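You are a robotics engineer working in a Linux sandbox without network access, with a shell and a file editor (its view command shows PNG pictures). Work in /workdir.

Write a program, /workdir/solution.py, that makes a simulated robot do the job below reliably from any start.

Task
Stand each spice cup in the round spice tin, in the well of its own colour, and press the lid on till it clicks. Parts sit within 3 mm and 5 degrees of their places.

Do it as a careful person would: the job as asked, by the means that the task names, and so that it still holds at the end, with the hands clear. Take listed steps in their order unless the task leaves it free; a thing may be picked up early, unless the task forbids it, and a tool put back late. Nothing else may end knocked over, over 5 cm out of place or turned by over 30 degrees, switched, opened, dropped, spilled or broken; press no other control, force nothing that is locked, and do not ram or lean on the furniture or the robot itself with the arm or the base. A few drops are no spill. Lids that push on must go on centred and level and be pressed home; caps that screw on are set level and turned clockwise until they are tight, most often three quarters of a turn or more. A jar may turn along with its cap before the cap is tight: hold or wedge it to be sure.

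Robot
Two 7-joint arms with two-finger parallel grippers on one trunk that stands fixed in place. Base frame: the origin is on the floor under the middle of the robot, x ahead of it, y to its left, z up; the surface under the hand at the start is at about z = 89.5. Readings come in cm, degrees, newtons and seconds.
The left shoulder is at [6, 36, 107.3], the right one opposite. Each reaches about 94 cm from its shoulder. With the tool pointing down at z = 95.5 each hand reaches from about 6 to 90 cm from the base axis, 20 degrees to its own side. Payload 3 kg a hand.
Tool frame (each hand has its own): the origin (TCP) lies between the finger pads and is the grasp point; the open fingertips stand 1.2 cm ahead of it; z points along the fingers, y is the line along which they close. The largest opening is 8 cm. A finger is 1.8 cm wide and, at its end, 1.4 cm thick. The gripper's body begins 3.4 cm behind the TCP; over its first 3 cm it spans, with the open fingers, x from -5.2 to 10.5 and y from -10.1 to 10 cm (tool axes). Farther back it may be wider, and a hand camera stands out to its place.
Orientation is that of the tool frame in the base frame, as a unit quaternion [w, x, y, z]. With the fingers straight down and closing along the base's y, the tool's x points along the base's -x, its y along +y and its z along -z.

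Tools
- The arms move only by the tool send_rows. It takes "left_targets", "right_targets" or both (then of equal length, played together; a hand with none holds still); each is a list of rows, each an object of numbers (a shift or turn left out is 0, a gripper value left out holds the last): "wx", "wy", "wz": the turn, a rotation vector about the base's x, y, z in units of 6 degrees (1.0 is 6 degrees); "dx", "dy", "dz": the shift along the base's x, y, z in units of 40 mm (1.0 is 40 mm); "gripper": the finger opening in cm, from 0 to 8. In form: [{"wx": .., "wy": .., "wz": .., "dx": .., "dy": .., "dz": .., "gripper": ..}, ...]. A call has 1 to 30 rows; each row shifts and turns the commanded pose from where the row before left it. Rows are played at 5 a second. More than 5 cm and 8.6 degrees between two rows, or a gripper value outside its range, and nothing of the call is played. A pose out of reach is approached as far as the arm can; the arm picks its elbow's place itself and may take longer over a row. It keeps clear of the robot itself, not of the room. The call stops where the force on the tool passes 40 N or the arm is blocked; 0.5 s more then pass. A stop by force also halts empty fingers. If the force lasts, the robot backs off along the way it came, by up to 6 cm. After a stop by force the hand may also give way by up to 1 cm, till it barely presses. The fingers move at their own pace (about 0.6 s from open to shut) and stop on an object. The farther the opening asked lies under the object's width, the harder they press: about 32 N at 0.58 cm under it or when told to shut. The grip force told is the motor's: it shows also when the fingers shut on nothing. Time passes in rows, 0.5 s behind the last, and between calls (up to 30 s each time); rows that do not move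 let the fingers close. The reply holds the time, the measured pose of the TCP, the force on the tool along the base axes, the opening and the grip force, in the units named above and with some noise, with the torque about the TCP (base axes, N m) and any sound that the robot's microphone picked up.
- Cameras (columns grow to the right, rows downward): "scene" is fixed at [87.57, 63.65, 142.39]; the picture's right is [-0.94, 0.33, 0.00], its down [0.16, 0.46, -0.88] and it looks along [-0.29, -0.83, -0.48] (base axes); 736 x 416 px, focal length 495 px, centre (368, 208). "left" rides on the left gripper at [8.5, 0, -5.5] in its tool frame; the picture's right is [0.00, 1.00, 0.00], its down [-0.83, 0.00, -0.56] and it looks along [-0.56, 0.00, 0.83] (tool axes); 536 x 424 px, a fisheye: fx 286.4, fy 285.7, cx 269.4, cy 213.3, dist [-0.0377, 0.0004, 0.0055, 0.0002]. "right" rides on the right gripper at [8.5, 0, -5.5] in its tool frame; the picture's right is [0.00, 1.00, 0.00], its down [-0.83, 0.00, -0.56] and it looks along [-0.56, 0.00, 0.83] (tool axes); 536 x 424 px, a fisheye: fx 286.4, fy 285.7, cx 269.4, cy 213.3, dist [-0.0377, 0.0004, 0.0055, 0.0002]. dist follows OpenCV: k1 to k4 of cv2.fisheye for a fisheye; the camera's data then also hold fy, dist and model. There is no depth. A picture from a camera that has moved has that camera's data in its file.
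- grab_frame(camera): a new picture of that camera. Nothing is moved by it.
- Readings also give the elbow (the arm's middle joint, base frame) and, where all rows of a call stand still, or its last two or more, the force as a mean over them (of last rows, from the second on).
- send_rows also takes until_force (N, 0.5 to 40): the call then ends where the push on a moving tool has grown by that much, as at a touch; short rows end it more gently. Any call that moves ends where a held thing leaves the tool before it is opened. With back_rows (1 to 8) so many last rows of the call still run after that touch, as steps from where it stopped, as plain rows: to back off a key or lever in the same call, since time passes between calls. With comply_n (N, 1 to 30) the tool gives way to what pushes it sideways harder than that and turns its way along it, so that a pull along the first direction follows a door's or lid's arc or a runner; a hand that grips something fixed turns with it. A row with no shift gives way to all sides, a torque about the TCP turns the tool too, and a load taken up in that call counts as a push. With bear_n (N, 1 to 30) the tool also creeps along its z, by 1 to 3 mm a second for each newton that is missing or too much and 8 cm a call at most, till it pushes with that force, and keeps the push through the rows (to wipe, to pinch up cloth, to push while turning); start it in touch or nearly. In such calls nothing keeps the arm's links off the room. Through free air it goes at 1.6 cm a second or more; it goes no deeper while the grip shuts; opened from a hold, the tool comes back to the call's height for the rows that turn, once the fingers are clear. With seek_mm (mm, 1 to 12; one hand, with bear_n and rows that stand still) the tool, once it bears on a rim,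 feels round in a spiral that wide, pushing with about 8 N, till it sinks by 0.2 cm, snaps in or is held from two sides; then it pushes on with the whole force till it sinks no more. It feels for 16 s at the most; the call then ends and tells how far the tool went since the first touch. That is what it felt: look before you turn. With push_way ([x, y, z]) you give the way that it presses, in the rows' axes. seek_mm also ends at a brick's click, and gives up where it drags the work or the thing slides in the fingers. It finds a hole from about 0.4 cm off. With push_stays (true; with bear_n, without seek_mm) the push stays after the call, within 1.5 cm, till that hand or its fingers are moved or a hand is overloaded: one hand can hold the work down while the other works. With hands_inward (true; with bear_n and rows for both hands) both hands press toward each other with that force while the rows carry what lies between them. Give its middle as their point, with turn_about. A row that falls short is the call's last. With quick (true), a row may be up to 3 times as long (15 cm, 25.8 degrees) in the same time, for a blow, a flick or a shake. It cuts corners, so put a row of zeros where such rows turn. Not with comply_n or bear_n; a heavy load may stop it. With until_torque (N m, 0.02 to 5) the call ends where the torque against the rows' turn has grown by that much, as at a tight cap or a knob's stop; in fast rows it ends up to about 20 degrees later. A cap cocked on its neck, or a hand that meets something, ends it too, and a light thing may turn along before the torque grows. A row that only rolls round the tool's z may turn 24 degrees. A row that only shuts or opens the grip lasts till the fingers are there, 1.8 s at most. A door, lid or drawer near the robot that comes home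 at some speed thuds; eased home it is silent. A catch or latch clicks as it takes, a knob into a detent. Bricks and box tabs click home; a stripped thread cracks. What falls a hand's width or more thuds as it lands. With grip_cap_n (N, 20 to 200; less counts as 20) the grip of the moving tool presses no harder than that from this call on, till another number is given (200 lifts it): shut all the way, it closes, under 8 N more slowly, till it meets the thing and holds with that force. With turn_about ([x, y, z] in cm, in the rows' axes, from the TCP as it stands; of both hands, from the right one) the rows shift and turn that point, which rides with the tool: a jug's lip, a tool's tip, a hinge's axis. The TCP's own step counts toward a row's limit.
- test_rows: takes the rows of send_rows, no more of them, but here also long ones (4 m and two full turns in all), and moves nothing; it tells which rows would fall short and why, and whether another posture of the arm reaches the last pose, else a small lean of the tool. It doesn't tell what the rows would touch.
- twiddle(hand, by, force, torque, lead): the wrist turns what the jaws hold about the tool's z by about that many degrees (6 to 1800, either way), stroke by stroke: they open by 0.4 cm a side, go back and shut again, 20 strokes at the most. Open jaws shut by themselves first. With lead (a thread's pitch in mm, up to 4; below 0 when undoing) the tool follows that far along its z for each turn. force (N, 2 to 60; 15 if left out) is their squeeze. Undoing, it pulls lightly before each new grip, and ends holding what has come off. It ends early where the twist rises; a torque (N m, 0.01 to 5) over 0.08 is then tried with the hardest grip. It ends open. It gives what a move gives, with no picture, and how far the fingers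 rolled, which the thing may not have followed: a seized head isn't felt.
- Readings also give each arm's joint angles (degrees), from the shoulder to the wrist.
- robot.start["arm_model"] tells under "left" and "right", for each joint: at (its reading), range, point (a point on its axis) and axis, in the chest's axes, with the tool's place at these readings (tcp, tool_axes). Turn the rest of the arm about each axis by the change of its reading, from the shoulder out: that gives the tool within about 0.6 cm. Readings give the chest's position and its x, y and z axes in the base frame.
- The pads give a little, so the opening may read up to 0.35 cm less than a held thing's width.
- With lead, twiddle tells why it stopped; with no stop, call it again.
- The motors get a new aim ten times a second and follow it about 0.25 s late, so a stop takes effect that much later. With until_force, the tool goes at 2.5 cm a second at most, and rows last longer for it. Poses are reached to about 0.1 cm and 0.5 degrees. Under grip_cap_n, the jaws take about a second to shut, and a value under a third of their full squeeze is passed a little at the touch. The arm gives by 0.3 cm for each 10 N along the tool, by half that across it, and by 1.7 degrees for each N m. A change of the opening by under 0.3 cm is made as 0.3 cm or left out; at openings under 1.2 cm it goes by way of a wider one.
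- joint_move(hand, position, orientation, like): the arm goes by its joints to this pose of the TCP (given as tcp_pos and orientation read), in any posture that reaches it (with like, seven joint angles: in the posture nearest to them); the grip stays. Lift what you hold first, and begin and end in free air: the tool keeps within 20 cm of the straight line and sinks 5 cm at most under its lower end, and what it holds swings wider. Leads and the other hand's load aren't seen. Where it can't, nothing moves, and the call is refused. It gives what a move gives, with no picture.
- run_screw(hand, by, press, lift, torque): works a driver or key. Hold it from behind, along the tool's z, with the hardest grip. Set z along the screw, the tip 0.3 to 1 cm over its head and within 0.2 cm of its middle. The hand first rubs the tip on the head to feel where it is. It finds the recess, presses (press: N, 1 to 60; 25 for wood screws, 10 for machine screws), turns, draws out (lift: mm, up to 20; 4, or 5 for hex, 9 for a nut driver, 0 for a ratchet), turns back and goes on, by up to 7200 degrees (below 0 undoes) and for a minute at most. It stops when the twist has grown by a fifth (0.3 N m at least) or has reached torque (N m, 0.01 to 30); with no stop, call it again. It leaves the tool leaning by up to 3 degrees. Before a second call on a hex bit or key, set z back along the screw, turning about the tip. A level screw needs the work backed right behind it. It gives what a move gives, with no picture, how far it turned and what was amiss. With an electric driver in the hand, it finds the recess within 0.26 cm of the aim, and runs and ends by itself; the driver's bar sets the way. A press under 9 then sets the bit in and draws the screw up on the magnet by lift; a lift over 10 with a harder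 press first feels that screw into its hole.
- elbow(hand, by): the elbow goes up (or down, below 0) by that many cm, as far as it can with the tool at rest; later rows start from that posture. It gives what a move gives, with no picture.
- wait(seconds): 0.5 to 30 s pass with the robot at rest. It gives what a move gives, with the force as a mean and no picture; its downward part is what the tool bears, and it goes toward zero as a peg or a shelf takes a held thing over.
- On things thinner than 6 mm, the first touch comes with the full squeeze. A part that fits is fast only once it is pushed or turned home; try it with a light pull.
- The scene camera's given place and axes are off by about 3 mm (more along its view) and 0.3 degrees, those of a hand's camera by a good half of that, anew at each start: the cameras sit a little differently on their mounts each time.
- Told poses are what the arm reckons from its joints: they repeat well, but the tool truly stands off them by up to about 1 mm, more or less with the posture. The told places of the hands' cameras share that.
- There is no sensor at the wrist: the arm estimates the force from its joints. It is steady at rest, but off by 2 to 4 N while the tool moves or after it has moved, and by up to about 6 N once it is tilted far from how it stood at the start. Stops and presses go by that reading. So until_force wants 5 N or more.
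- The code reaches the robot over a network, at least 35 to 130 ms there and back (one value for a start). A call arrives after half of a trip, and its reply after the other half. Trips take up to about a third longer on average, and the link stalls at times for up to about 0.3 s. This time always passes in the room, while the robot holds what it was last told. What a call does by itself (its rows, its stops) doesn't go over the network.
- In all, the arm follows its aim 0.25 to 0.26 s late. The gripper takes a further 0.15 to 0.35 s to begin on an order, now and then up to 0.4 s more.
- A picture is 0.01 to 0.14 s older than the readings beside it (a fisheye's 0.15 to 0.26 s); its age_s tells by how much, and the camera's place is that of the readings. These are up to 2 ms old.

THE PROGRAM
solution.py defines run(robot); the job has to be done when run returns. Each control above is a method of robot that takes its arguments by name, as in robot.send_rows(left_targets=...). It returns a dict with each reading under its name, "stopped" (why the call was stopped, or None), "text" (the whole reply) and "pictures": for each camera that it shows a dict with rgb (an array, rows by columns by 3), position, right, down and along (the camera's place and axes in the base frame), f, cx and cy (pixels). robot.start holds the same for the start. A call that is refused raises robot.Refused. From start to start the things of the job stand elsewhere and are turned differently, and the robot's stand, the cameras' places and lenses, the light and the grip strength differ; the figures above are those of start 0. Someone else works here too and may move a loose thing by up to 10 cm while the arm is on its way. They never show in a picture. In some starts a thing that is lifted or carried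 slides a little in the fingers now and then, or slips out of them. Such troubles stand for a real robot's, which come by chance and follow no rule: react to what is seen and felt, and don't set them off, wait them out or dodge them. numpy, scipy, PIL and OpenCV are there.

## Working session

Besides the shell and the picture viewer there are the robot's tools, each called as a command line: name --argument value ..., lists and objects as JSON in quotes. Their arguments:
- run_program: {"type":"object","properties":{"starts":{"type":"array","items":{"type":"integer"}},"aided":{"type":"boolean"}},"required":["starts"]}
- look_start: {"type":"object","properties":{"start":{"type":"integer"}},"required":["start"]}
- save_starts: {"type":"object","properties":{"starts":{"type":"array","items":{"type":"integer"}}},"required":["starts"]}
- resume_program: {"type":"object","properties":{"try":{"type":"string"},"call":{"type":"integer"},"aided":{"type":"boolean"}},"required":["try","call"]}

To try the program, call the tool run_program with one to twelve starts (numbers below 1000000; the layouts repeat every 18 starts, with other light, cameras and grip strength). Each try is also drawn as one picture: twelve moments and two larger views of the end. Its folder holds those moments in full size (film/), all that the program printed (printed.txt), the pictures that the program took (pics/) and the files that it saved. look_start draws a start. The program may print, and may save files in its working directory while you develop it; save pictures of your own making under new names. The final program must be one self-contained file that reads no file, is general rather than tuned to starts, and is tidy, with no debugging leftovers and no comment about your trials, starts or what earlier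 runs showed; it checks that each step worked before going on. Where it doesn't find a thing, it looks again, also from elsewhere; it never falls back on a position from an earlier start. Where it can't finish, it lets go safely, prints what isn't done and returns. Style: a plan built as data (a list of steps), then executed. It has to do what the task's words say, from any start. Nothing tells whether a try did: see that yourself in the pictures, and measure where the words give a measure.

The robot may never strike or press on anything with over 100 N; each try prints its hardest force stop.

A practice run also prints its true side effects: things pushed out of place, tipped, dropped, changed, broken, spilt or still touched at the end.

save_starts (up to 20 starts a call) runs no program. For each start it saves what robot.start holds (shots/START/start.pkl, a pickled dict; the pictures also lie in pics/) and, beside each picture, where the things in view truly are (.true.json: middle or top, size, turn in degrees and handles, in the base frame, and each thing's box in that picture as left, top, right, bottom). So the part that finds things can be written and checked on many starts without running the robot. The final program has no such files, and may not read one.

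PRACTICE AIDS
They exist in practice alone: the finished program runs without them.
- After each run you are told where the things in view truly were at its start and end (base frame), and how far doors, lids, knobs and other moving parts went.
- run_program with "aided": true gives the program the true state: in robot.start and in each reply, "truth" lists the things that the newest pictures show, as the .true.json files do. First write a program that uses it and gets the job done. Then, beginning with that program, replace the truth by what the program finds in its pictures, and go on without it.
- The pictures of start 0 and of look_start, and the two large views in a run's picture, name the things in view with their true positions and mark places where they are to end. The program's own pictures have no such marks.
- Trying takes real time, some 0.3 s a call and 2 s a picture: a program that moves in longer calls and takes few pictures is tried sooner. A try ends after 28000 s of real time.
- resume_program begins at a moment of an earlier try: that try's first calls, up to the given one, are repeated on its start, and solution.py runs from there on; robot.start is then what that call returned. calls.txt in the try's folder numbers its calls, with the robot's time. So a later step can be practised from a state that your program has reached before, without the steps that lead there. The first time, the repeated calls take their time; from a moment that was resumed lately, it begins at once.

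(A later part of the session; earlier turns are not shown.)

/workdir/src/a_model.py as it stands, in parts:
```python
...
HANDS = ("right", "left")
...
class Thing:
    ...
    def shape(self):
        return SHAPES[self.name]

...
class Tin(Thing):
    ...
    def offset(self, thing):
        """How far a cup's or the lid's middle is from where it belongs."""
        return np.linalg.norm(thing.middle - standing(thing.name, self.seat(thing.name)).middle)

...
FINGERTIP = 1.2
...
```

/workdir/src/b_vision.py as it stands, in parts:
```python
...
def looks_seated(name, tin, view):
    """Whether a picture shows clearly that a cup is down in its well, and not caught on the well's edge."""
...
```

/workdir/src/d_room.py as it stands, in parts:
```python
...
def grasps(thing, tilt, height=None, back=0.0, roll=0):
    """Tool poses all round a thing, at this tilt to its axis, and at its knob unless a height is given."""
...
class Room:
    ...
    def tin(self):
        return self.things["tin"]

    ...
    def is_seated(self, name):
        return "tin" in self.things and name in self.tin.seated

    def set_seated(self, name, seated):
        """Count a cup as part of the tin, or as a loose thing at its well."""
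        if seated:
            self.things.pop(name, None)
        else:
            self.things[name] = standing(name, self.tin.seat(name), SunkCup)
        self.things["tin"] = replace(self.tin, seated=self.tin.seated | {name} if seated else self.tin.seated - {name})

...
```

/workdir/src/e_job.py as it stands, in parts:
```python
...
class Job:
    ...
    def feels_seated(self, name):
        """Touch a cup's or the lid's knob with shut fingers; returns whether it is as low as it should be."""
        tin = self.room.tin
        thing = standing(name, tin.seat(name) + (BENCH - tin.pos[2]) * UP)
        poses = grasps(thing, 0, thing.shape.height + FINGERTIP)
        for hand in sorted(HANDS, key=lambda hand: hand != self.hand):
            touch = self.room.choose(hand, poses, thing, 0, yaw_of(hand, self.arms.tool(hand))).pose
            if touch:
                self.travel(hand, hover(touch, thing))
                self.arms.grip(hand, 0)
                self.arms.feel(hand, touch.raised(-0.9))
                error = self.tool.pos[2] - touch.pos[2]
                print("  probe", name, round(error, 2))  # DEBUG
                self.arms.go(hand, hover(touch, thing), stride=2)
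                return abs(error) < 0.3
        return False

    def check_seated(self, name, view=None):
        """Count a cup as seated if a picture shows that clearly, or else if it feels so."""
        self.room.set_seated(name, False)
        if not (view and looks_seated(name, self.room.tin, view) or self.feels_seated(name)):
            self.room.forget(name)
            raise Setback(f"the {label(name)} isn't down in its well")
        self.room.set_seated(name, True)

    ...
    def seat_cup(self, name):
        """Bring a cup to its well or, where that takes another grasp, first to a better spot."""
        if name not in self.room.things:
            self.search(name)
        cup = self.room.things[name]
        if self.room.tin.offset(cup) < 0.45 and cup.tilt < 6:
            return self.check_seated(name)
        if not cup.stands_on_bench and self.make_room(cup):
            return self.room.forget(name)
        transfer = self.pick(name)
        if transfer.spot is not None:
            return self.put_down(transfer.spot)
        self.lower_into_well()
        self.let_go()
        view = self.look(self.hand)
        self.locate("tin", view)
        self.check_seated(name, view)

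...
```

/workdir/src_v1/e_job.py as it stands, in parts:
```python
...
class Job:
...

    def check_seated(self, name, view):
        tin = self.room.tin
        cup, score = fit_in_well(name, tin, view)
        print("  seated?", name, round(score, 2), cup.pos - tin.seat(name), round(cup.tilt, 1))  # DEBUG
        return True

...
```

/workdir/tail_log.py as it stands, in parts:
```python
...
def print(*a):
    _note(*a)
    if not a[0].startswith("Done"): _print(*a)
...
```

run_program --starts '[51,40,43,46,37,48,53,38,42,45,50,36]'

```text
start 51: the program ran to its end; ended at 385 s after 175 calls; force stops 0; side effects: none; picture: runs/021_start51/film.png
truly, at the start (base frame, cm): spice tin middle [71.0, -15.5, 92.3], turned -90.0 degrees; turmeric cup middle [73.0, -0.1, 91.9], turned -83.0 degrees; chilli cup middle [82.9, -1.9, 91.9], turned 158.0 degrees; elachi cup middle [78.8, 14.6, 91.9], turned 61.0 degrees; salt cup middle [61.0, 3.0, 91.9], turned 74.0 degrees; jeera cup middle [62.0, 16.1, 91.9], turned 176.0 degrees; pepper cup middle [70.2, 20.4, 91.9], turned -145.0 degrees; cloves cup middle [84.8, -14.0, 91.9], turned -116.0 degrees; masala cup middle [68.6, 7.1, 91.9], turned -90.0 degrees; spice tin lid middle [72.0, -37.9, 91.5], turned -17.0 degrees; dial middle [90.0, -44.0, 94.3], turned to 0.0 degrees (shut 0.0, open 355.0); kitchen timer middle [90.0, -44.0, 91.2], turned -90.0 degrees; water jug middle [95.0, -9.3, 97.0], turned 90.0 degrees; filter tap middle [106.1, -30.0, 108.7], turned to -0.0 degrees (shut 0.0, open 50.0); fourth bench drawer middle [77.9, -26.3, 76.2], slid to 0.0 (shut 0.0, open 39.0)
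truly, at the end (base frame, cm): spice tin middle [71.0, -15.5, 92.3], turned -90.0 degrees; turmeric cup middle [76.8, -15.5, 92.3], turned -124.0 degrees; chilli cup middle [74.7, -11.0, 92.3], turned -142.0 degrees; elachi cup middle [69.7, -9.8, 92.3], turned 31.0 degrees; salt cup middle [65.8, -13.0, 92.3], turned 94.0 degrees; jeera cup middle [65.8, -18.0, 92.3], turned 156.0 degrees; pepper cup middle [69.8, -21.2, 92.3], turned -135.0 degrees; cloves cup middle [74.6, -20.0, 92.3], turned -176.0 degrees; masala cup middle [71.0, -15.5, 92.3], turned -91.0 degrees; spice tin lid middle [71.0, -15.5, 95.9], turned -17.0 degrees
truly, parts that move: dial turns from 0 (shut) to 355 (open) degrees: 0 at the start, 0 to 0 on the way, 0 at the end; filter tap turns from 0 (shut) to 50 (open) degrees: -0 at the start, -0 to -0 on the way, -0 at the end; fourth bench drawer slides from 0 (shut) to 390 (open) mm: 0 at the start, 0 to 0 on the way, 0 at the end; third bench drawer slides from 0 (shut) to 390 (open) mm: 0 at the start, 0 to 0 on the way, 0 at the end; roti press lid turns from 0 (shut) to 100 (open) degrees: 100 at the start, 100 to 100 on the way, 100 at the end; kitchen scale tare button slides from 0 (shut) to 2 (open) mm: -0 at the start, -0 to -0 on the way, -0 at the end

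start 40: the program ran to its end; ended at 449 s after 208 calls; force stops 0; side effects: none; picture: runs/021_start40/film.png
truly, at the start (base frame, cm): spice tin middle [62.5, -21.0, 92.3], turned -86.0 degrees; turmeric cup middle [54.6, 9.1, 91.9], turned -140.0 degrees; chilli cup middle [79.0, -19.7, 91.9], turned -178.0 degrees; elachi cup middle [66.9, 3.3, 91.9], turned -82.0 degrees; salt cup middle [73.2, -5.5, 91.9], turned 58.0 degrees; jeera cup middle [56.6, -3.3, 91.9], turned -111.0 degrees; pepper cup middle [68.8, 16.1, 91.9], turned -142.0 degrees; cloves cup middle [64.4, -5.6, 91.9], turned -104.0 degrees; masala cup middle [60.1, 17.8, 91.9], turned 66.0 degrees; spice tin lid middle [66.7, -45.3, 91.5], turned -32.0 degrees
truly, at the end (base frame, cm): spice tin middle [62.5, -21.0, 92.3], turned -86.0 degrees; turmeric cup middle [68.4, -20.6, 92.3], turned 180.0 degrees; chilli cup middle [65.8, -16.2, 92.3], turned -159.0 degrees; elachi cup middle [60.9, -15.3, 92.3], turned -42.0 degrees; salt cup middle [57.0, -18.8, 92.3], turned 37.0 degrees; jeera cup middle [57.3, -23.8, 92.3], turned -131.0 degrees; pepper cup middle [61.5, -26.8, 92.3], turned -113.0 degrees; cloves cup middle [66.3, -25.4, 92.3], turned 142.0 degrees; masala cup middle [62.4, -20.9, 92.3], turned 56.0 degrees; spice tin lid middle [62.5, -21.0, 95.9], turned -33.0 degrees; dial middle [85.0, -49.0, 94.3], turned to 0.0 degrees (shut 0.0, open 355.0)
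truly, parts that move: dial turns from 0 (shut) to 355 (open) degrees: 0 at the start, 0 to 0 on the way, 0 at the end; roti press lid turns from 0 (shut) to 100 (open) degrees: 100 at the start, 100 to 100 on the way, 100 at the end; third bench drawer slides from 0 (shut) to 390 (open) mm: 0 at the start, 0 to 0 on the way, 0 at the end; fourth bench drawer slides from 0 (shut) to 390 (open) mm: 0 at the start, 0 to 0 on the way, 0 at the end; filter tap turns from 0 (shut) to 50 (open) degrees: -0 at the start, -0 to -0 on the way, -0 at the end; kitchen scale tare button slides from 0 (shut) to 2 (open) mm: -0 at the start, -0 to -0 on the way, -0 at the end
Trying to stand the purple cup in its well: the fingers don't hold the purple cup.
Trying to stand the green cup in its well: stopped in row 7 (right hand): the held thing left the tool.

start 43: the program ran to its end; ended at 362 s after 165 calls; force stops 0; side effects: none; picture: runs/021_start43/film.png
truly, at the start (base frame, cm): spice tin middle [64.6, -14.3, 92.3], turned -100.0 degrees; turmeric cup middle [56.1, 12.8, 91.9], turned -108.0 degrees; chilli cup middle [79.8, -5.8, 91.9], turned -177.0 degrees; elachi cup middle [60.7, 0.2, 91.9], turned 168.0 degrees; salt cup middle [56.8, 24.3, 91.9], turned -160.0 degrees; jeera cup middle [63.1, 8.0, 91.9], turned 175.0 degrees; pepper cup middle [68.9, 22.1, 91.9], turned -128.0 degrees; cloves cup middle [74.5, 2.3, 91.9], turned -175.0 degrees; masala cup middle [73.9, 12.8, 91.9], turned -92.0 degrees; spice tin lid middle [63.1, -36.9, 91.5], turned -170.0 degrees; water jug middle [90.0, -9.3, 97.0], turned 90.0 degrees
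truly, at the end (base frame, cm): spice tin middle [64.6, -14.3, 92.3], turned -100.0 degrees; turmeric cup middle [70.3, -15.3, 92.3], turned -138.0 degrees; chilli cup middle [68.9, -10.4, 92.3], turned -127.0 degrees; elachi cup middle [64.3, -8.4, 92.3], turned -152.0 degrees; salt cup middle [59.9, -10.9, 92.3], turned -159.0 degrees; jeera cup middle [59.0, -16.0, 92.3], turned 136.0 degrees; pepper cup middle [62.4, -19.6, 92.3], turned -178.0 degrees; cloves cup middle [67.4, -19.4, 92.3], turned 104.0 degrees; masala cup middle [64.6, -14.3, 92.3], turned -92.0 degrees; spice tin lid middle [64.6, -14.3, 95.9], turned -170.0 degrees; dial middle [85.0, -44.0, 94.3], turned to 0.0 degrees (shut 0.0, open 355.0)
truly, parts that move: dial turns from 0 (shut) to 355 (open) degrees: 0 at the start, 0 to 0 on the way, 0 at the end; roti press lid turns from 0 (shut) to 100 (open) degrees: 100 at the start, 100 to 100 on the way, 100 at the end; third bench drawer slides from 0 (shut) to 390 (open) mm: 0 at the start, 0 to 0 on the way, 0 at the end; fourth bench drawer slides from 0 (shut) to 390 (open) mm: 0 at the start, 0 to 0 on the way, 0 at the end; filter tap turns from 0 (shut) to 50 (open) degrees: -0 at the start, -0 to -0 on the way, -0 at the end; kitchen scale tare button slides from 0 (shut) to 2 (open) mm: -0 at the start, -0 to -0 on the way, -0 at the end

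start 46: the program ran to its end; ended at 370 s after 173 calls; force stops 0; side effects: none; picture: runs/021_start46/film.png
truly, at the start (base frame, cm): spice tin middle [67.2, -24.3, 92.3], turned -90.0 degrees; turmeric cup middle [58.8, 3.3, 91.9], turned -32.0 degrees; chilli cup middle [80.6, -21.8, 91.9], turned -163.0 degrees; elachi cup middle [62.4, -3.8, 91.9], turned -90.0 degrees; salt cup middle [62.2, 12.8, 91.9], turned -124.0 degrees; jeera cup middle [65.0, -10.3, 91.9], turned -89.0 degrees; pepper cup middle [74.0, -11.0, 91.9], turned -75.0 degrees; cloves cup middle [79.5, 12.9, 91.9], turned -27.0 degrees; masala cup middle [73.1, 3.7, 91.9], turned -88.0 degrees; spice tin lid middle [70.3, -49.8, 91.5], turned 55.0 degrees; cup of amasi starter middle [90.0, -2.0, 92.8], turned -90.0 degrees
truly, at the end (base frame, cm): spice tin middle [67.3, -24.3, 92.3], turned -90.0 degrees; turmeric cup middle [73.1, -24.3, 92.3], turned -62.0 degrees; chilli cup middle [71.0, -19.8, 92.3], turned -133.0 degrees; elachi cup middle [66.0, -18.5, 92.3], turned -70.0 degrees; salt cup middle [62.1, -21.7, 92.3], turned -174.0 degrees; jeera cup middle [62.0, -26.8, 92.3], turned -99.0 degrees; pepper cup middle [66.0, -30.0, 92.3], turned -65.0 degrees; cloves cup middle [70.9, -28.9, 92.3], turned -96.0 degrees; masala cup middle [67.2, -24.2, 92.3], turned -88.0 degrees; spice tin lid middle [67.3, -24.3, 95.9], turned 55.0 degrees
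truly, parts that move: third bench drawer slides from 0 (shut) to 390 (open) mm: 0 at the start, 0 to 0 on the way, 0 at the end; roti press lid turns from 0 (shut) to 100 (open) degrees: 100 at the start, 100 to 100 on the way, 100 at the end; dial turns from 0 (shut) to 355 (open) degrees: 0 at the start, 0 to 0 on the way, 0 at the end; fourth bench drawer slides from 0 (shut) to 390 (open) mm: 0 at the start, 0 to 0 on the way, 0 at the end; filter tap turns from 0 (shut) to 50 (open) degrees: -0 at the start, -0 to -0 on the way, -0 at the end

start 37: the program ran to its end; ended at 563 s after 244 calls; force stops 0; side effects: none; picture: runs/021_start37/film.png
truly, at the start (base frame, cm): spice tin middle [62.0, -22.2, 92.3], turned 0.0 degrees; turmeric cup middle [54.4, -2.9, 91.9], turned -141.0 degrees; chilli cup middle [78.8, -7.1, 91.9], turned -65.0 degrees; elachi cup middle [57.9, 18.8, 91.9], turned -121.0 degrees; salt cup middle [61.2, 8.8, 91.9], turned -102.0 degrees; jeera cup middle [62.4, -6.4, 91.9], turned -107.0 degrees; pepper cup middle [70.8, 0.9, 91.9], turned 68.0 degrees; cloves cup middle [70.3, -8.3, 91.9], turned 39.0 degrees; masala cup middle [73.6, 19.9, 91.9], turned -91.0 degrees; spice tin lid middle [66.3, -45.1, 91.5], turned 102.0 degrees; cup of amasi starter middle [85.0, 3.0, 92.8], turned -90.0 degrees; enamel mug middle [85.0, 50.9, 93.8], turned 90.0 degrees; third bench drawer middle [72.9, 16.2, 76.2], slid to 0.0 (shut 0.0, open 39.0)
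truly, at the end (base frame, cm): spice tin middle [62.2, -22.3, 92.3], turned 0.0 degrees; turmeric cup middle [62.3, -16.4, 92.3], turned -123.0 degrees; chilli cup middle [57.7, -18.5, 92.3], turned 141.0 degrees; elachi cup middle [56.5, -23.5, 92.3], turned -161.0 degrees; salt cup middle [59.7, -27.5, 92.3], turned -113.0 degrees; jeera cup middle [64.7, -27.6, 92.3], turned -47.0 degrees; pepper cup middle [67.9, -23.7, 92.3], turned 24.0 degrees; cloves cup middle [66.8, -18.7, 92.3], turned 40.0 degrees; masala cup middle [62.2, -22.3, 92.3], turned -98.0 degrees; spice tin lid middle [62.2, -22.3, 95.9], turned 101.0 degrees; dial middle [85.0, -49.0, 94.3], turned to 0.0 degrees (shut 0.0, open 355.0)
truly, parts that move: third bench drawer slides from 0 (shut) to 390 (open) mm: 0 at the start, 0 to 0 on the way, 0 at the end; dial turns from 0 (shut) to 355 (open) degrees: 0 at the start, 0 to 0 on the way, 0 at the end; roti press lid turns from 0 (shut) to 100 (open) degrees: 100 at the start, 100 to 100 on the way, 100 at the end; fourth bench drawer slides from 0 (shut) to 390 (open) mm: 0 at the start, 0 to 0 on the way, 0 at the end; filter tap turns from 0 (shut) to 50 (open) degrees: -0 at the start, -0 to -0 on the way, -0 at the end; kitchen scale tare button slides from 0 (shut) to 2 (open) mm: -0 at the start, -0 to -0 on the way, -0 at the end
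Trying to stand the yellow cup in its well: the fingers don't hold the yellow cup.
Trying to stand the yellow cup in its well: stopped in row 8 (right hand): the held thing left the tool.
Trying to stand the red cup in its well: stopped in row 8 (right hand): the held thing left the tool.
Trying to stand the green cup in its well: stopped in row 8 (right hand): the held thing left the tool.

start 48: the program ran to its end; ended at 358 s after 161 calls; force stops 0; side effects: none; picture: runs/021_start48/film.png
truly, at the start (base frame, cm): spice tin middle [71.0, -10.5, 92.3], turned -90.0 degrees; turmeric cup middle [71.7, 15.8, 91.9], turned -43.0 degrees; chilli cup middle [80.1, 12.9, 91.9], turned 123.0 degrees; elachi cup middle [63.5, 12.7, 91.9], turned 105.0 degrees; salt cup middle [63.5, 30.1, 91.9], turned 149.0 degrees; jeera cup middle [62.4, 5.0, 91.9], turned -83.0 degrees; pepper cup middle [72.1, 5.7, 91.9], turned -12.0 degrees; cloves cup middle [86.7, -17.2, 91.9], turned -7.0 degrees; masala cup middle [80.8, 22.8, 91.9], turned -80.0 degrees; spice tin lid middle [68.5, -31.6, 91.5], turned 82.0 degrees
truly, at the end (base frame, cm): spice tin middle [71.0, -10.5, 92.3], turned -90.0 degrees; turmeric cup middle [76.9, -10.6, 92.3], turned -83.0 degrees; chilli cup middle [74.7, -6.0, 92.3], turned -167.0 degrees; elachi cup middle [69.8, -4.8, 92.3], turned 146.0 degrees; salt cup middle [65.8, -8.0, 92.3], turned 140.0 degrees; jeera cup middle [65.8, -13.0, 92.3], turned -83.0 degrees; pepper cup middle [69.7, -16.3, 92.3], turned 28.0 degrees; cloves cup middle [74.7, -15.1, 92.3], turned -88.0 degrees; masala cup middle [71.1, -10.6, 92.3], turned -80.0 degrees; spice tin lid middle [71.0, -10.5, 95.9], turned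 82.0 degrees
truly, parts that move: third bench drawer slides from 0 (shut) to 390 (open) mm: 0 at the start, 0 to 0 on the way, 0 at the end; roti press lid turns from 0 (shut) to 100 (open) degrees: 100 at the start, 100 to 100 on the way, 100 at the end; dial turns from 0 (shut) to 355 (open) degrees: 0 at the start, 0 to 0 on the way, 0 at the end; filter tap turns from 0 (shut) to 50 (open) degrees: -0 at the start, -0 to -0 on the way, -0 at the end; fourth bench drawer slides from 0 (shut) to 390 (open) mm: 0 at the start, 0 to 0 on the way, 0 at the end; kitchen scale tare button slides from 0 (shut) to 2 (open) mm: -0 at the start, -0 to -0 on the way, -0 at the end

start 53: the program ran to its end; ended at 385 s after 179 calls; force stops 0; side effects: none; picture: runs/021_start53/film.png
truly, at the start (base frame, cm): spice tin middle [66.0, -10.5, 92.3], turned -90.0 degrees; turmeric cup middle [57.3, 6.0, 91.9], turned 65.0 degrees; chilli cup middle [65.5, 3.1, 91.9], turned 31.0 degrees; elachi cup middle [63.6, 18.4, 91.9], turned -4.0 degrees; salt cup middle [73.5, 5.3, 91.9], turned -106.0 degrees; jeera cup middle [59.7, 32.4, 91.9], turned 143.0 degrees; pepper cup middle [65.9, 10.5, 91.9], turned -85.0 degrees; cloves cup middle [80.8, 22.0, 91.9], turned -169.0 degrees; masala cup middle [72.0, 20.3, 91.9], turned 151.0 degrees; spice tin lid middle [67.6, -32.6, 91.5], turned 10.0 degrees; cup of amasi starter middle [85.0, 13.0, 92.8], turned -90.0 degrees; third bench drawer middle [72.9, 26.2, 76.2], slid to 0.0 (shut 0.0, open 39.0)
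truly, at the end (base frame, cm): spice tin middle [66.0, -10.6, 92.3], turned -90.0 degrees; turmeric cup middle [71.9, -10.6, 92.3], turned 32.0 degrees; chilli cup middle [69.7, -6.1, 92.3], turned 31.0 degrees; elachi cup middle [64.8, -4.9, 92.3], turned -14.0 degrees; salt cup middle [60.8, -8.1, 92.3], turned -96.0 degrees; jeera cup middle [60.8, -13.1, 92.3], turned 143.0 degrees; pepper cup middle [64.7, -16.3, 92.3], turned -59.0 degrees; cloves cup middle [69.7, -15.2, 92.3], turned 161.0 degrees; masala cup middle [66.1, -10.6, 92.3], turned 141.0 degrees; spice tin lid middle [66.0, -10.6, 95.9], turned 9.0 degrees
truly, parts that move: third bench drawer slides from 0 (shut) to 390 (open) mm: 0 at the start, 0 to 0 on the way, 0 at the end; roti press lid turns from 0 (shut) to 100 (open) degrees: 100 at the start, 100 to 100 on the way, 100 at the end; dial turns from 0 (shut) to 355 (open) degrees: 0 at the start, 0 to 0 on the way, 0 at the end; filter tap turns from 0 (shut) to 50 (open) degrees: -0 at the start, -0 to -0 on the way, -0 at the end; fourth bench drawer slides from 0 (shut) to 390 (open) mm: 0 at the start, 0 to 0 on the way, 0 at the end; kitchen scale tare button slides from 0 (shut) to 2 (open) mm: -0 at the start, -0 to -0 on the way, -0 at the end
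Trying to stand the black cup in its well: stopped in row 6 (right hand): the held thing left the tool.

start 38: the program ran to its end; ended at 378 s after 181 calls; force stops 0; side effects: none; picture: runs/021_start38/film.png
truly, at the start (base frame, cm): spice tin middle [64.4, -26.1, 92.3], turned -88.0 degrees; turmeric cup middle [55.7, 5.7, 91.9], turned -91.0 degrees; chilli cup middle [78.2, -24.0, 91.9], turned -156.0 degrees; elachi cup middle [67.5, -7.2, 91.9], turned -72.0 degrees; salt cup middle [54.9, 16.1, 91.9], turned 147.0 degrees; jeera cup middle [75.9, -12.2, 91.9], turned -113.0 degrees; pepper cup middle [74.3, 13.3, 91.9], turned -125.0 degrees; cloves cup middle [56.8, -9.8, 91.9], turned 162.0 degrees; masala cup middle [66.3, 2.4, 91.9], turned -21.0 degrees; spice tin lid middle [65.8, -49.8, 91.5], turned 42.0 degrees; enamel mug middle [85.0, 45.9, 93.8], turned 90.0 degrees; cup of amasi starter middle [85.0, -2.0, 92.8], turned -90.0 degrees
truly, at the end (base frame, cm): spice tin middle [64.3, -26.1, 92.3], turned -88.0 degrees; turmeric cup middle [70.2, -25.9, 92.3], turned -121.0 degrees; chilli cup middle [67.7, -21.3, 92.3], turned -126.0 degrees; elachi cup middle [62.8, -20.4, 92.3], turned -62.0 degrees; salt cup middle [59.0, -23.7, 92.3], turned 77.0 degrees; jeera cup middle [59.2, -28.7, 92.3], turned -103.0 degrees; pepper cup middle [63.3, -31.7, 92.3], turned -106.0 degrees; cloves cup middle [68.1, -30.5, 92.3], turned 61.0 degrees; masala cup middle [64.4, -26.0, 92.3], turned -21.0 degrees; spice tin lid middle [64.3, -26.1, 95.9], turned 42.0 degrees
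truly, parts that move: roti press lid turns from 0 (shut) to 100 (open) degrees: 100 at the start, 100 to 100 on the way, 100 at the end; third bench drawer slides from 0 (shut) to 390 (open) mm: 0 at the start, 0 to 0 on the way, 0 at the end; dial turns from 0 (shut) to 355 (open) degrees: 0 at the start, 0 to 0 on the way, 0 at the end; fourth bench drawer slides from 0 (shut) to 390 (open) mm: 0 at the start, 0 to 0 on the way, 0 at the end; filter tap turns from 0 (shut) to 50 (open) degrees: -0 at the start, -0 to -0 on the way, -0 at the end; kitchen scale tare button slides from 0 (shut) to 2 (open) mm: -0 at the start, -0 to -0 on the way, -0 at the end
Trying to stand the red cup in its well: the fingers don't hold the red cup.
Trying to stand the black cup in its well: stopped in row 9 (right hand): the held thing left the tool.

start 42: the program ran to its end; ended at 425 s after 185 calls; force stops 0; side effects: none; picture: runs/021_start42/film.png
truly, at the start (base frame, cm): spice tin middle [65.2, -5.7, 92.3], turned -81.0 degrees; turmeric cup middle [67.3, 25.5, 91.9], turned 99.0 degrees; chilli cup middle [76.0, 25.8, 91.9], turned 89.0 degrees; elachi cup middle [57.2, 16.7, 91.9], turned -74.0 degrees; salt cup middle [76.3, 9.1, 91.9], turned 33.0 degrees; jeera cup middle [55.8, 9.9, 91.9], turned -92.0 degrees; pepper cup middle [74.6, 17.4, 91.9], turned -83.0 degrees; cloves cup middle [66.9, 13.4, 91.9], turned -110.0 degrees; masala cup middle [57.7, 25.3, 91.9], turned -5.0 degrees; spice tin lid middle [65.0, -31.3, 91.5], turned -112.0 degrees; dial middle [85.0, -34.0, 94.3], turned to 0.0 degrees (shut 0.0, open 355.0); kitchen timer middle [85.0, -34.0, 91.2], turned -90.0 degrees; water jug middle [90.0, 0.7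, 97.0], turned 90.0 degrees; filter tap middle [101.1, -20.0, 108.7], turned to -0.0 degrees (shut 0.0, open 50.0); cup of amasi starter middle [85.0, 18.0, 92.8], turned -90.0 degrees; fourth bench drawer middle [72.9, -16.3, 76.2], slid to 0.0 (shut 0.0, open 39.0)
truly, at the end (base frame, cm): spice tin middle [65.3, -5.8, 92.3], turned -81.0 degrees; turmeric cup middle [71.1, -4.9, 92.3], turned 108.0 degrees; chilli cup middle [68.2, -0.8, 92.3], turned 29.0 degrees; elachi cup middle [63.2, -0.3, 92.3], turned -45.0 degrees; salt cup middle [59.8, -4.2, 92.3], turned 3.0 degrees; jeera cup middle [60.5, -9.2, 92.3], turned -113.0 degrees; pepper cup middle [65.0, -11.7, 92.3], turned -94.0 degrees; cloves cup middle [69.6, -9.7, 92.3], turned -110.0 degrees; masala cup middle [65.3, -5.7, 92.3], turned -5.0 degrees; spice tin lid middle [65.3, -5.8, 95.9], turned -115.0 degrees; teaspoon middle [77.5, -62.3, 89.8], turned 90.0 degrees
truly, parts that move: dial turns from 0 (shut) to 355 (open) degrees: 0 at the start, 0 to 0 on the way, 0 at the end; filter tap turns from 0 (shut) to 50 (open) degrees: -0 at the start, -0 to -0 on the way, -0 at the end; fourth bench drawer slides from 0 (shut) to 390 (open) mm: 0 at the start, 0 to 0 on the way, 0 at the end; third bench drawer slides from 0 (shut) to 390 (open) mm: 0 at the start, 0 to 0 on the way, 0 at the end; roti press lid turns from 0 (shut) to 100 (open) degrees: 100 at the start, 100 to 100 on the way, 100 at the end; kitchen scale tare button slides from 0 (shut) to 2 (open) mm: -0 at the start, -0 to -0 on the way, -0 at the end
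Trying to press the lid on till it clicks: the fingers don't hold the lid.

start 45: the program ran to its end; ended at 816 s after 329 calls; force stops 0; side effects: none; picture: runs/021_start45/film.png
truly, at the start (base frame, cm): spice tin middle [76.0, -10.5, 92.3], turned -90.0 degrees; turmeric cup middle [62.0, -2.8, 91.9], turned -20.0 degrees; chilli cup middle [78.5, 16.1, 91.9], turned 142.0 degrees; elachi cup middle [75.5, 24.5, 91.9], turned -179.0 degrees; salt cup middle [67.3, 25.9, 91.9], turned -144.0 degrees; jeera cup middle [66.7, 5.8, 91.9], turned -53.0 degrees; pepper cup middle [86.7, 4.9, 91.9], turned -167.0 degrees; cloves cup middle [76.4, 7.7, 91.9], turned -106.0 degrees; masala cup middle [86.2, 30.4, 91.9], turned -48.0 degrees; spice tin lid middle [73.8, -31.6, 91.5], turned 79.0 degrees
truly, at the end (base frame, cm): spice tin middle [76.0, -10.5, 92.3], turned -90.0 degrees; turmeric cup middle [81.9, -10.5, 92.3], turned -93.0 degrees; chilli cup middle [79.7, -5.8, 92.3], turned 141.0 degrees; elachi cup middle [74.8, -4.9, 92.3], turned 143.0 degrees; salt cup middle [70.8, -8.0, 92.3], turned -144.0 degrees; jeera cup middle [70.7, -13.0, 92.3], turned -80.0 degrees; pepper cup middle [74.7, -16.3, 92.3], turned -127.0 degrees; cloves cup middle [79.7, -15.0, 92.3], turned 164.0 degrees; masala cup middle [75.9, -10.5, 92.3], turned -51.0 degrees; spice tin lid middle [73.8, -31.6, 91.5], turned 79.0 degrees
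truly, parts that move: third bench drawer slides from 0 (shut) to 390 (open) mm: 0 at the start, 0 to 0 on the way, 0 at the end; dial turns from 0 (shut) to 355 (open) degrees: 0 at the start, 0 to 0 on the way, 0 at the end; filter tap turns from 0 (shut) to 50 (open) degrees: -0 at the start, -0 to -0 on the way, -0 at the end; fourth bench drawer slides from 0 (shut) to 390 (open) mm: 0 at the start, 0 to 0 on the way, 0 at the end; roti press lid turns from 0 (shut) to 100 (open) degrees: 100 at the start, 100 to 100 on the way, 100 at the end
Trying to stand the yellow cup in its well: the fingers don't hold the yellow cup.
Trying to stand the yellow cup in its well: the yellow cup isn't down in its well.
Trying to stand the yellow cup in its well: the yellow cup isn't down in its well.
Trying to stand the yellow cup in its well: the yellow cup isn't down in its well.
Trying to stand the yellow cup in its well: the yellow cup isn't down in its well.
Trying to stand the yellow cup in its well: the yellow cup isn't down in its well.
Trying to stand the yellow cup in its well: the yellow cup isn't down in its well.
Trying to stand the yellow cup in its well: the yellow cup isn't down in its well.
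Trying to stand the blue cup in its well: the fingers don't hold the blue cup.
Trying to stand the orange cup in its well: stopped in row 12 (left hand): the held thing left the tool.
Trying to stand the yellow cup in its well: the yellow cup isn't down in its well.
Trying to stand the yellow cup in its well: the yellow cup isn't down in its well.
Trying to stand the yellow cup in its well: the yellow cup isn't down in its well.
Trying to stand the yellow cup in its well: the yellow cup isn't down in its well.
Trying to stand the yellow cup in its well: the yellow cup isn't down in its well.
Trying to stand the yellow cup in its well: the yellow cup isn't down in its well.
Trying to stand the yellow cup in its well: the yellow cup isn't down in its well.
Trying to stand the yellow cup in its well: the yellow cup isn't down in its well.
Trying to stand the yellow cup in its well: the yellow cup isn't down in its well.
Trying to stand the yellow cup in its well: the yellow cup isn't down in its well.
Trying to stand the yellow cup in its well: the yellow cup isn't down in its well.
Trying to stand the yellow cup in its well: the yellow cup isn't down in its well.
Trying to stand the yellow cup in its well: the yellow cup isn't down in its well.
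Trying to stand the yellow cup in its well: the yellow cup isn't down in its well.
Trying to stand the yellow cup in its well: the yellow cup isn't down in its well.
Trying to stand the yellow cup in its well: the yellow cup isn't down in its well.
NOT DONE: stand the yellow cup in its well.
NOT DONE: press the lid on till it clicks.
NOT DONE: make sure that the lid is home.

start 50: the program ran to its end; ended at 382 s after 175 calls; force stops 0; side effects: none; picture: runs/021_start50/film.png
truly, at the start (base frame, cm): spice tin middle [70.9, -20.4, 92.3], turned 93.0 degrees; turmeric cup middle [66.1, 17.1, 91.9], turned 62.0 degrees; chilli cup middle [75.1, -2.7, 91.9], turned 164.0 degrees; elachi cup middle [78.0, 20.1, 91.9], turned -112.0 degrees; salt cup middle [63.3, 7.3, 91.9], turned -180.0 degrees; jeera cup middle [57.3, 16.3, 91.9], turned 122.0 degrees; pepper cup middle [56.5, -4.8, 91.9], turned -24.0 degrees; cloves cup middle [64.7, -3.1, 91.9], turned -81.0 degrees; masala cup middle [76.2, 7.3, 91.9], turned 162.0 degrees; spice tin lid middle [68.5, -43.7, 91.5], turned -68.0 degrees
truly, at the end (base frame, cm): spice tin middle [71.0, -20.5, 92.3], turned 93.0 degrees; turmeric cup middle [65.2, -20.8, 92.3], turned 12.0 degrees; chilli cup middle [67.6, -25.2, 92.3], turned -166.0 degrees; elachi cup middle [72.6, -26.1, 92.3], turned -102.0 degrees; salt cup middle [76.5, -22.7, 92.3], turned 110.0 degrees; jeera cup middle [76.2, -17.7, 92.3], turned 112.0 degrees; pepper cup middle [72.0, -14.7, 92.3], turned -25.0 degrees; cloves cup middle [67.2, -16.1, 92.3], turned 179.0 degrees; masala cup middle [71.1, -20.5, 92.3], turned 162.0 degrees; spice tin lid middle [71.0, -20.5, 95.9], turned -69.0 degrees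; dial middle [85.0, -49.0, 94.3], turned to 0.0 degrees (shut 0.0, open 355.0)
truly, parts that move: dial turns from 0 (shut) to 355 (open) degrees: 0 at the start, 0 to 0 on the way, 0 at the end; roti press lid turns from 0 (shut) to 100 (open) degrees: 100 at the start, 100 to 100 on the way, 100 at the end; third bench drawer slides from 0 (shut) to 390 (open) mm: 0 at the start, 0 to 0 on the way, 0 at the end; fourth bench drawer slides from 0 (shut) to 390 (open) mm: 0 at the start, 0 to 0 on the way, 0 at the end; filter tap turns from 0 (shut) to 50 (open) degrees: -0 at the start, -0 to -0 on the way, -0 at the end; kitchen scale tare button slides from 0 (shut) to 2 (open) mm: -0 at the start, -0 to -0 on the way, -0 at the end

start 36: the program ran to its end; ended at 414 s after 189 calls; force stops 0; side effects: none; picture: runs/021_start36/film.png
truly, at the start (base frame, cm): spice tin middle [73.9, -26.9, 92.3], turned 170.0 degrees; turmeric cup middle [71.4, 15.7, 91.9], turned 108.0 degrees; chilli cup middle [76.9, -10.3, 91.9], turned -35.0 degrees; elachi cup middle [66.8, -10.4, 91.9], turned 87.0 degrees; salt cup middle [75.1, -0.5, 91.9], turned 48.0 degrees; jeera cup middle [59.8, -9.6, 91.9], turned -163.0 degrees; pepper cup middle [87.3, 12.8, 91.9], turned -55.0 degrees; cloves cup middle [61.3, -0.1, 91.9], turned -108.0 degrees; masala cup middle [61.0, 10.1, 91.9], turned -82.0 degrees; spice tin lid middle [73.5, -50.5, 91.5], turned 18.0 degrees
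truly, at the end (base frame, cm): spice tin middle [73.8, -27.0, 92.3], turned 170.0 degrees; turmeric cup middle [72.9, -32.7, 92.3], turned 129.0 degrees; chilli cup middle [77.6, -31.4, 92.3], turned -116.0 degrees; elachi cup middle [79.7, -26.7, 92.3], turned 58.0 degrees; salt cup middle [77.3, -22.2, 92.3], turned 48.0 degrees; jeera cup middle [72.3, -21.3, 92.3], turned -104.0 degrees; pepper cup middle [68.5, -24.7, 92.3], turned -114.0 degrees; cloves cup middle [68.7, -29.7, 92.3], turned -128.0 degrees; masala cup middle [73.8, -26.9, 92.3], turned -85.0 degrees; spice tin lid middle [73.8, -27.0, 95.9], turned 18.0 degrees
truly, parts that move: third bench drawer slides from 0 (shut) to 390 (open) mm: 0 at the start, 0 to 0 on the way, 0 at the end; roti press lid turns from 0 (shut) to 100 (open) degrees: 100 at the start, 100 to 100 on the way, 100 at the end; dial turns from 0 (shut) to 355 (open) degrees: 0 at the start, 0 to 0 on the way, 0 at the end; fourth bench drawer slides from 0 (shut) to 390 (open) mm: 0 at the start, 0 to 0 on the way, 0 at the end; filter tap turns from 0 (shut) to 50 (open) degrees: -0 at the start, -0 to -0 on the way, -0 at the end; kitchen scale tare button slides from 0 (shut) to 2 (open) mm: -0 at the start, -0 to -0 on the way, -0 at the end
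Trying to stand the orange cup in its well: stopped in row 5 (right hand): the held thing left the tool.
```

```bash
cd /workdir/runs/021_start45 && n=$(grep -n "isn't down" trace.txt | head -1 | cut -d: -f1); sed -n $((n-32)),$((n+22))p trace.txt | sed 's/array//g' | sed -E 's/\["stopped.*/STOP/' | cut -c1-170; cd ..; grep -h -E "lid seen|probe" 021_*/trace.txt | sort | uniq -c | cut -c1-80
```

```text
  find black 0.81 (([86.8 ,  5.06, 89.41]), 0)
  find white 0.85 (([67.37, 26.06, 89.38]), 0)
  find orange 0.81 (([86.3 , 30.67, 89.45]), 0)
Done: find the tin, its lid and the cups.
  transfer yellow right Thing 1.05 None 50 lean 10 rel 10 gap [0.96] 3.5
   [13] t=38.8 r n=1 [71.95, -8.0, 114.03] w 3.43 F [-0.6, 0.7, 0.3]  
   [14] t=41.9 r n=12 [62.1, -2.65, 101.5] w 3.43 F [0.1, -0.7, -0.4]  
   [15] pic 8 right
  find yellow 0.87 (([62.09, -2.74, 89.48]), 0)
   [16] t=47.1 r n=22 [62.13, -2.8, 94.14] w 3.43 F [-0.2, -0.4, 0.9] {'until_force': 7} 
   [17] t=48.3 r n=1 [62.11, -2.81, 94.15] w 1.4 F [-0.3, -0.6, 0.9]  
   [18] t=50.9 r n=10 [68.08, -2.75, 101.55] w 1.4 F [0.0, 0.1, -1.2]  
   [19] pic 9 right
  held 0.86 [-0.03 -0.02  0.23] [ 0.04 -0.5  57.3 ]
   [20] t=54.3 r n=12 [81.87, -10.39, 101.52] w 1.4 F [-1.2, -1.3, -1.5]  
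   [21] pic 10 right
  held 0.81 [0.01 0.06 0.18] [ 0.3   0.32 57.3 ]
  find tin 0.93 (([ 76.16, -10.43,  89.39]), 0)
   [22] t=56.4 r n=6 [82.02, -10.45, 101.04] w 1.4 F [-0.8, -1.1, -1.6]  
   [23] t=59.3 r n=14 [81.95, -10.51, 96.53] w 0.0 F [-0.9, 0.4, -1.8] {'until_force': 7} ['stopped in row 12 (right hand): the held thing left the tool; the commanded po
Trying to stand the yellow cup in its well: the fingers don't hold the yellow cup.
   [24] t=60.5 r n=1 [81.95, -10.48, 96.54] w 2.3 F [-0.5, 0.9, -0.9]  
   [25] t=63.1 r n=10 [81.97, -10.5, 105.43] w 2.3 F [0.0, -1.4, -0.6]  
   [26] t=65.5 r n=9 [72.0, -3.32, 111.02] w 2.3 F [-1.3, 0.0, 0.0]  
   [27] pic 11 right
   [28] t=68.3 r n=10 [65.77, -15.95, 111.02] w 2.3 F [-0.5, -0.6, 0.4]  
   [29] pic 12 right
   [30] t=71.0 r n=10 [78.32, -22.25, 111.06] w 2.3 F [1.0, 0.5, 0.9]  
   [31] pic 13 right
  find tin 0.88 (([ 76.08, -10.42,  89.39]), 0)
  anyhow 0.74 (([ 82.  , -10.39,  92.23]), 1)
  find yellow 0.74 (([ 82.02, -10.37,  89.78]), 1)
Trying to stand the yellow cup in its well: the yellow cup isn't down in its well.
   [32] t=80.5 r n=11 [72.02, -3.2, 110.95] w 2.3 F [-0.3, -0.4, 1.3]  
   [33] pic 14 right
   [34] t=83.2 r n=10 [65.71, -15.89, 110.97] w 2.3 F [0.3, -1.0, 0.1]  
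   [35] pic 15 right
   [36] t=86.0 r n=10 [78.35, -22.24, 111.02] w 2.3 F [-1.0, 0.1, -0.7]  
   [37] pic 16 right
  find tin 0.88 (([ 76.09, -10.43,  89.41]), 0)
  anyhow 0.74 (([ 81.99, -10.4 ,  92.24]), 0)
  find yellow 0.74 (([ 82.  , -10.4 ,  89.79]), 0)
Trying to stand the yellow cup in its well: the yellow cup isn't down in its well.
   [38] t=95.5 r n=11 [72.05, -3.23, 111.08] w 2.3 F [-1.5, 0.1, 0.0]  
   [39] pic 17 right
   [40] t=98.3 r n=10 [65.65, -15.87, 110.93] w 2.3 F [-1.2, -0.5, -0.1]  
   [41] pic 18 right
   [42] t=101.0 r n=10 [78.42, -22.18, 110.97] w 2.3 F [-0.7, -1.2, 0.1]  
   [43] pic 19 right
  find tin 0.88 (([ 76.08, -10.41,  89.4 ]), 0)
  anyhow 0.74 (([ 82.02, -10.38,  92.2 ]), 0)
  find yellow 0.74 (([ 82.03, -10.36,  89.75]), 0)
Trying to stand the yellow cup in its well: the yellow cup isn't down in its well.
   [44] t=112.1 r n=11 [71.99, -3.16, 110.98] w 2.3 F [0.8, -0.4, 0.5]  
   [45] pic 20 right
      1   lid seen 0.65 [ 0.01  0.03 -0.03] 0.6
      1   lid seen 0.7 [-0.    0.04  0.01] 0.7
      1   lid seen 0.71 [0.02 0.05 0.02] 0.4
      1   lid seen 0.72 [-0.05  0.02  0.01] 0.6
      1   lid seen 0.72 [-0.05 -0.06 -0.01] 0.5
      1   lid seen 0.73 [-0.01 -0.02  0.  ] 0.8
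      1   lid seen 0.73 [0.03 0.02 0.05] 0.5
      1   lid seen 0.74 [ 0.05 -0.07 -0.01] 0.6
      1   lid seen 0.74 [ 0.07  0.03 -0.01] 0.9
      1   lid seen 0.74 [-0.    0.01 -0.02] 0.7
      1   lid seen 0.76 [-0.04 -0.03  0.01] 0.5
      1   probe black -0.08
      3   probe black 0.0
      4   probe black 0.01
      1   probe black 0.02
      1   probe black 0.03
      1   probe black 0.04
      1   probe black 0.05
      1   probe black 0.06
      1   probe black 0.08
      1   probe yellow -0.01
```

```bash
cd /workdir/runs; for r in 021_start37 021_start40 021_start42 021_start38 021_start36 021_start53; do echo == $r; grep -E "  find|Trying|Done|transfer|CRASH|  lay|probe|left the tool" $r/trace.txt | grep -v "find tin" | sed 's/array//g' | sed -E 's/\["stopped.*/STOP/; s/ F \[.*left the tool.*/ SLIP/' | awk '/SLIP|Trying/{p=1} p{print} /Done/{p=0}' | grep -v "Trying.*left the tool" | cut -c1-120; done
```

```text
== 021_start37
Trying to stand the yellow cup in its well: the fingers don't hold the yellow cup.
  find yellow 0.78 (([61.06, -8.27, 89.35]), 0)
  transfer yellow right Thing 1.13 None 50 lean 0 rel 0 gap [1.34] 3.5
  find yellow 0.77 (([61.05, -8.27, 89.46]), 0)
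   [61] t=135.9 r n=9 [61.05, -8.29, 101.42] w 0.0 SLIP
  find yellow 0.85 (([61.03, -8.59, 89.33]), 0)
  transfer yellow right Thing 1.13 None 50 lean 0 rel 0 gap [1.34] 3.5
  find yellow 0.76 (([60.97, -8.59, 89.45]), 0)
Done: stand the yellow cup in its well.
   [92] t=199.0 r n=12 [59.46, -17.31, 101.75] w 0.0 SLIP
  find red 0.8 (([ 65.59, -13.43,  91.24]), 90)
  transfer red right ClaspedCup 2.7 [ 59.67 -14.02  91.22] 66 lean 42 rel 48 gap [0.68] 6.1
  find red 0.98 (([ 65.52, -13.47,  90.86]), 89)
  lay [61.  -6.  89.5] 2.9 26 17
  transfer red left Thing 1.34 None -60 lean 0 rel 0 gap [1.73] 3.5
  find red 0.91 (([60.37, -5.14, 89.52]), 0)
  transfer red left Thing 1.34 None -60 lean 0 rel 0 gap [1.78] 3.5
  find red 0.94 (([60.36, -5.14, 89.51]), 0)
Done: stand the red cup in its well.
   [177] t=410.3 r n=9 [60.07, 18.63, 101.36] w 0.0 SLIP
  find green 0.92 (([61.21, 18.06, 89.51]), 0)
  transfer green right Thing 1.13 None 60 lean 0 rel 0 gap [3.05] 3.5
  find green 0.73 (([61.33, 18.22, 89.47]), 0)
Done: stand the green cup in its well.
== 021_start40
Trying to stand the purple cup in its well: the fingers don't hold the purple cup.
  find purple 0.89 (([60.76, -8.1 , 89.51]), 0)
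  transfer purple right Thing 1.15 None 60 lean 0 rel 0 gap [1.03] 3.5
  find purple 0.88 (([60.75, -8.21, 89.52]), 0)
Done: stand the purple cup in its well.
   [115] t=254.5 r n=9 [66.86, 3.44, 101.31] w 0.0 SLIP
  find green 0.93 (([66.73,  3.45, 89.49]), 0)
  transfer green right Thing 1.33 None 50 lean 0 rel 0 gap [2.14] 3.5
  find green 0.93 (([66.74,  3.43, 89.5 ]), 0)
Done: stand the green cup in its well.
== 021_start42
Trying to press the lid on till it clicks: the fingers don't hold the lid.
  find lid 0.9 (([ 69.17, -26.76,  89.59]), 2)
  probe black 0.01
  transfer lid right Thing 0.03 None 32 lean 2 rel 0 gap [1.24] 4.9
  find lid 0.8 (([ 69.23, -26.82,  89.59]), 0)
Done: press the lid on till it clicks.
== 021_start38
Trying to stand the red cup in its well: the fingers don't hold the red cup.
  find red 0.89 (([ 78.29, -30.98,  89.54]), 0)
  transfer red right Thing 0.37 None 20 lean 0 rel 0 gap [1.16] 3.5
  find red 0.89 (([ 78.36, -30.93,  89.51]), 0)
Done: stand the red cup in its well.
   [123] t=258.8 r n=19 [68.3, -10.93, 101.62] w 0.0 SLIP
  find black 0.87 (([69.23, -4.36, 89.5 ]), 0)
  transfer black right Thing 1.08 None 50 lean 0 rel 0 gap [3.09] 3.5
  find black 0.83 (([69.22, -4.32, 89.5 ]), 0)
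Done: stand the black cup in its well.
== 021_start36
   [95] t=198.8 r n=10 [63.95, 9.83, 99.31] w 0.0 SLIP
  find orange 0.96 (([62.4 ,  9.91, 89.46]), 0)
  transfer orange right Thing 0.11 None 60 lean 0 rel 0 gap [3.31] 3.5
  find orange 0.9 (([62.73,  9.76, 89.57]), 0)
Done: stand the orange cup in its well.
== 021_start53
   [69] t=152.7 r n=13 [65.15, -4.07, 101.48] w 0.0 SLIP
  find black 0.75 (([64.55,  2.15, 89.44]), 0)
  transfer black right Thing 0.35 None 60 lean 0 rel 0 gap [1.13] 3.5
  find black 0.75 (([64.54,  2.12, 89.47]), 0)
Done: stand the black cup in its well.
```

```bash
cd /workdir; python - <<'E'
def sub(f,a,b):
    s=open(f).read(); assert s.count(a)==1,(f,a,s.count(a)); open(f,'w').write(s.replace(a,b))
f='src/e_job.py'
sub(f,'''        poses = grasps(thing, 0, thing.shape.height + FINGERTIP)
        for hand in sorted(HANDS, key=lambda hand: hand != self.hand):
''','''        for tilt, hand in product(TILTS[:7], sorted(HANDS, key=lambda hand: hand != self.hand)):
            height = thing.shape.height + 0.65 * np.tan(np.radians(abs(tilt)))     # leaning tips meet the knob's edge
            poses = grasps(thing, tilt, height, FINGERTIP)
''')
sub(f,'''print("  probe", name, round(error, 2))''','''print("  probe", name, round(error, 2), "tilt", tilt)''')
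sub(f,'''        if self.room.tin.offset(cup) < 0.45 and cup.tilt < 6:
            return self.check_seated(name)
''','''        if self.room.tin.offset(cup) < 0.45 and cup.tilt < 6 and self.feels_seated(name):
            return self.room.set_seated(name, True)
''')
sub(f,'''    def check_seated(self, name, view=None):''','''    def check_seated(self, name, view):''')
sub(f,'''        if not (view and looks_seated(''','''        if not (looks_seated(''')
E
cat > tail_probe.py <<'E'
# test only: touch every seated cup at several leans
_T=TILTS
def make_plan(job):
    global TILTS
    for n in ('yellow','black','red','orange'):
        if job.room.is_seated(n):
            job.room.set_seated(n,False)
            for T in (_T,(10,-10),(18,-18),(26,-26)):
                TILTS=T; print(n,T[0],job.feels_seated(n))
            job.room.set_seated(n,True)
    TILTS=_T
    return []
E
python mk.py tail_log.py tail_resume.py tail_probe.py; tail -3 runs/021_start45/calls.txt
```

```text
1799 lines
327 802.0 s grab_frame
328 813.8 s send_rows
329 815.6 s send_rows
```

resume_program --try "021_start45" --call 329 --aided true

```text
start 45: the program ran to its end; ended at 1024 s after 87 calls; force stops 0; side effects: none; picture: runs/022_start45/film.png
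truly, at the start (base frame, cm): spice tin middle [76.0, -10.5, 92.3], turned -90.0 degrees; turmeric cup middle [62.0, -2.8, 91.9], turned -20.0 degrees; chilli cup middle [78.5, 16.1, 91.9], turned 142.0 degrees; elachi cup middle [75.5, 24.5, 91.9], turned -179.0 degrees; salt cup middle [67.3, 25.9, 91.9], turned -144.0 degrees; jeera cup middle [66.7, 5.8, 91.9], turned -53.0 degrees; pepper cup middle [86.7, 4.9, 91.9], turned -167.0 degrees; cloves cup middle [76.4, 7.7, 91.9], turned -106.0 degrees; masala cup middle [86.2, 30.4, 91.9], turned -48.0 degrees; spice tin lid middle [73.8, -31.6, 91.5], turned 79.0 degrees
truly, at the end (base frame, cm): spice tin middle [76.0, -10.5, 92.3], turned -90.0 degrees; turmeric cup middle [81.9, -10.4, 92.3], turned -93.0 degrees; chilli cup middle [79.7, -5.8, 92.3], turned 141.0 degrees; elachi cup middle [74.8, -4.9, 92.3], turned 143.0 degrees; salt cup middle [70.8, -8.0, 92.3], turned -144.0 degrees; jeera cup middle [70.8, -13.0, 92.3], turned -80.0 degrees; pepper cup middle [74.8, -16.2, 92.3], turned -127.0 degrees; cloves cup middle [79.8, -15.0, 92.3], turned 164.0 degrees; masala cup middle [76.0, -10.4, 92.3], turned -51.0 degrees; spice tin lid middle [73.8, -31.6, 91.5], turned 79.0 degrees
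truly, parts that move: third bench drawer slides from 0 (shut) to 390 (open) mm: 0 at the start, 0 to 0 on the way, 0 at the end; dial turns from 0 (shut) to 355 (open) degrees: 0 at the start, 0 to 0 on the way, 0 at the end; filter tap turns from 0 (shut) to 50 (open) degrees: -0 at the start, -0 to -0 on the way, -0 at the end; fourth bench drawer slides from 0 (shut) to 390 (open) mm: 0 at the start, 0 to 0 on the way, 0 at the end; roti press lid turns from 0 (shut) to 100 (open) degrees: 100 at the start, 100 to 100 on the way, 100 at the end
yellow 0 True
yellow 10 True
yellow 18 True
yellow 26 True
black 0 True
black 10 True
black 18 True
black 26 True
red 0 True
red 10 True
red 18 True
red 26 True
orange 0 True
orange 10 True
orange 18 True
orange 26 True
```

```bash
cd /workdir; grep probe runs/022_start45/trace.txt | tr '\n' ';'; cat tail_inject.py
```

```text
  probe yellow 0.04 tilt 10;  probe yellow 0.05 tilt 10;  probe yellow 0.05 tilt 18;  probe yellow 0.08 tilt 26;  probe black 0.05 tilt 0;  probe black 0.08 tilt 10;  probe black 0.08 tilt 18;  probe black 0.09 tilt 26;  probe red 0.06 tilt 10;  probe red 0.05 tilt 10;  probe red 0.05 tilt 18;  probe red 0.04 tilt 26;  probe orange 0.04 tilt 0;  probe orange 0.09 tilt 10;  probe orange 0.08 tilt 18;  probe orange 0.06 tilt 26;# test only: let go of carried things on purpose, to exercise the recovery
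import random as _random
_random.seed()
_travel=Job.travel
_hit=Counter()
def _inj(self,hand,goal):
    if self.held and hand==self.hand and _hit[self.held.name]<1 and apart(goal.pos,self.room.tin.pos)<9 and apart(goal.pos,self.tool.pos)>6 and (_random.random()<_P or self.held.name=='lid'):
        _hit[self.held.name]+=1
        rows=self.arms.rows(hand,self.room.route(hand,self.tool,goal,1.4,self.held),3.5)
        left=np.cumsum([4*np.hypot(r['dx'],r['dy']) for r in rows][::-1])[::-1]
        d=_random.uniform(1,16 if self.held.name=='lid' else 12); k=int(np.argmin(abs(left-d)))
        rows=[dict(r) for r in (rows+STILL)[:k+4]]; rows[max(k-1,0)]['gripper']=self.held.span+2.0
        _note('  INJECT',self.held.name,round(d,1))
        self.arms.send(hand,rows); self.arms.go(hand,self.tool.raised(3)); self.arms.grip(hand,0)
        raise Setback('test drop')
    _travel(self,hand,goal)
Job.travel=_inj
_P=0.4

_search=Job.search
def _s(self,name):
    if self.arms.readings['clock']>1400: raise SystemError('test time is up')
    _search(self,name)
Job.search=_s
```

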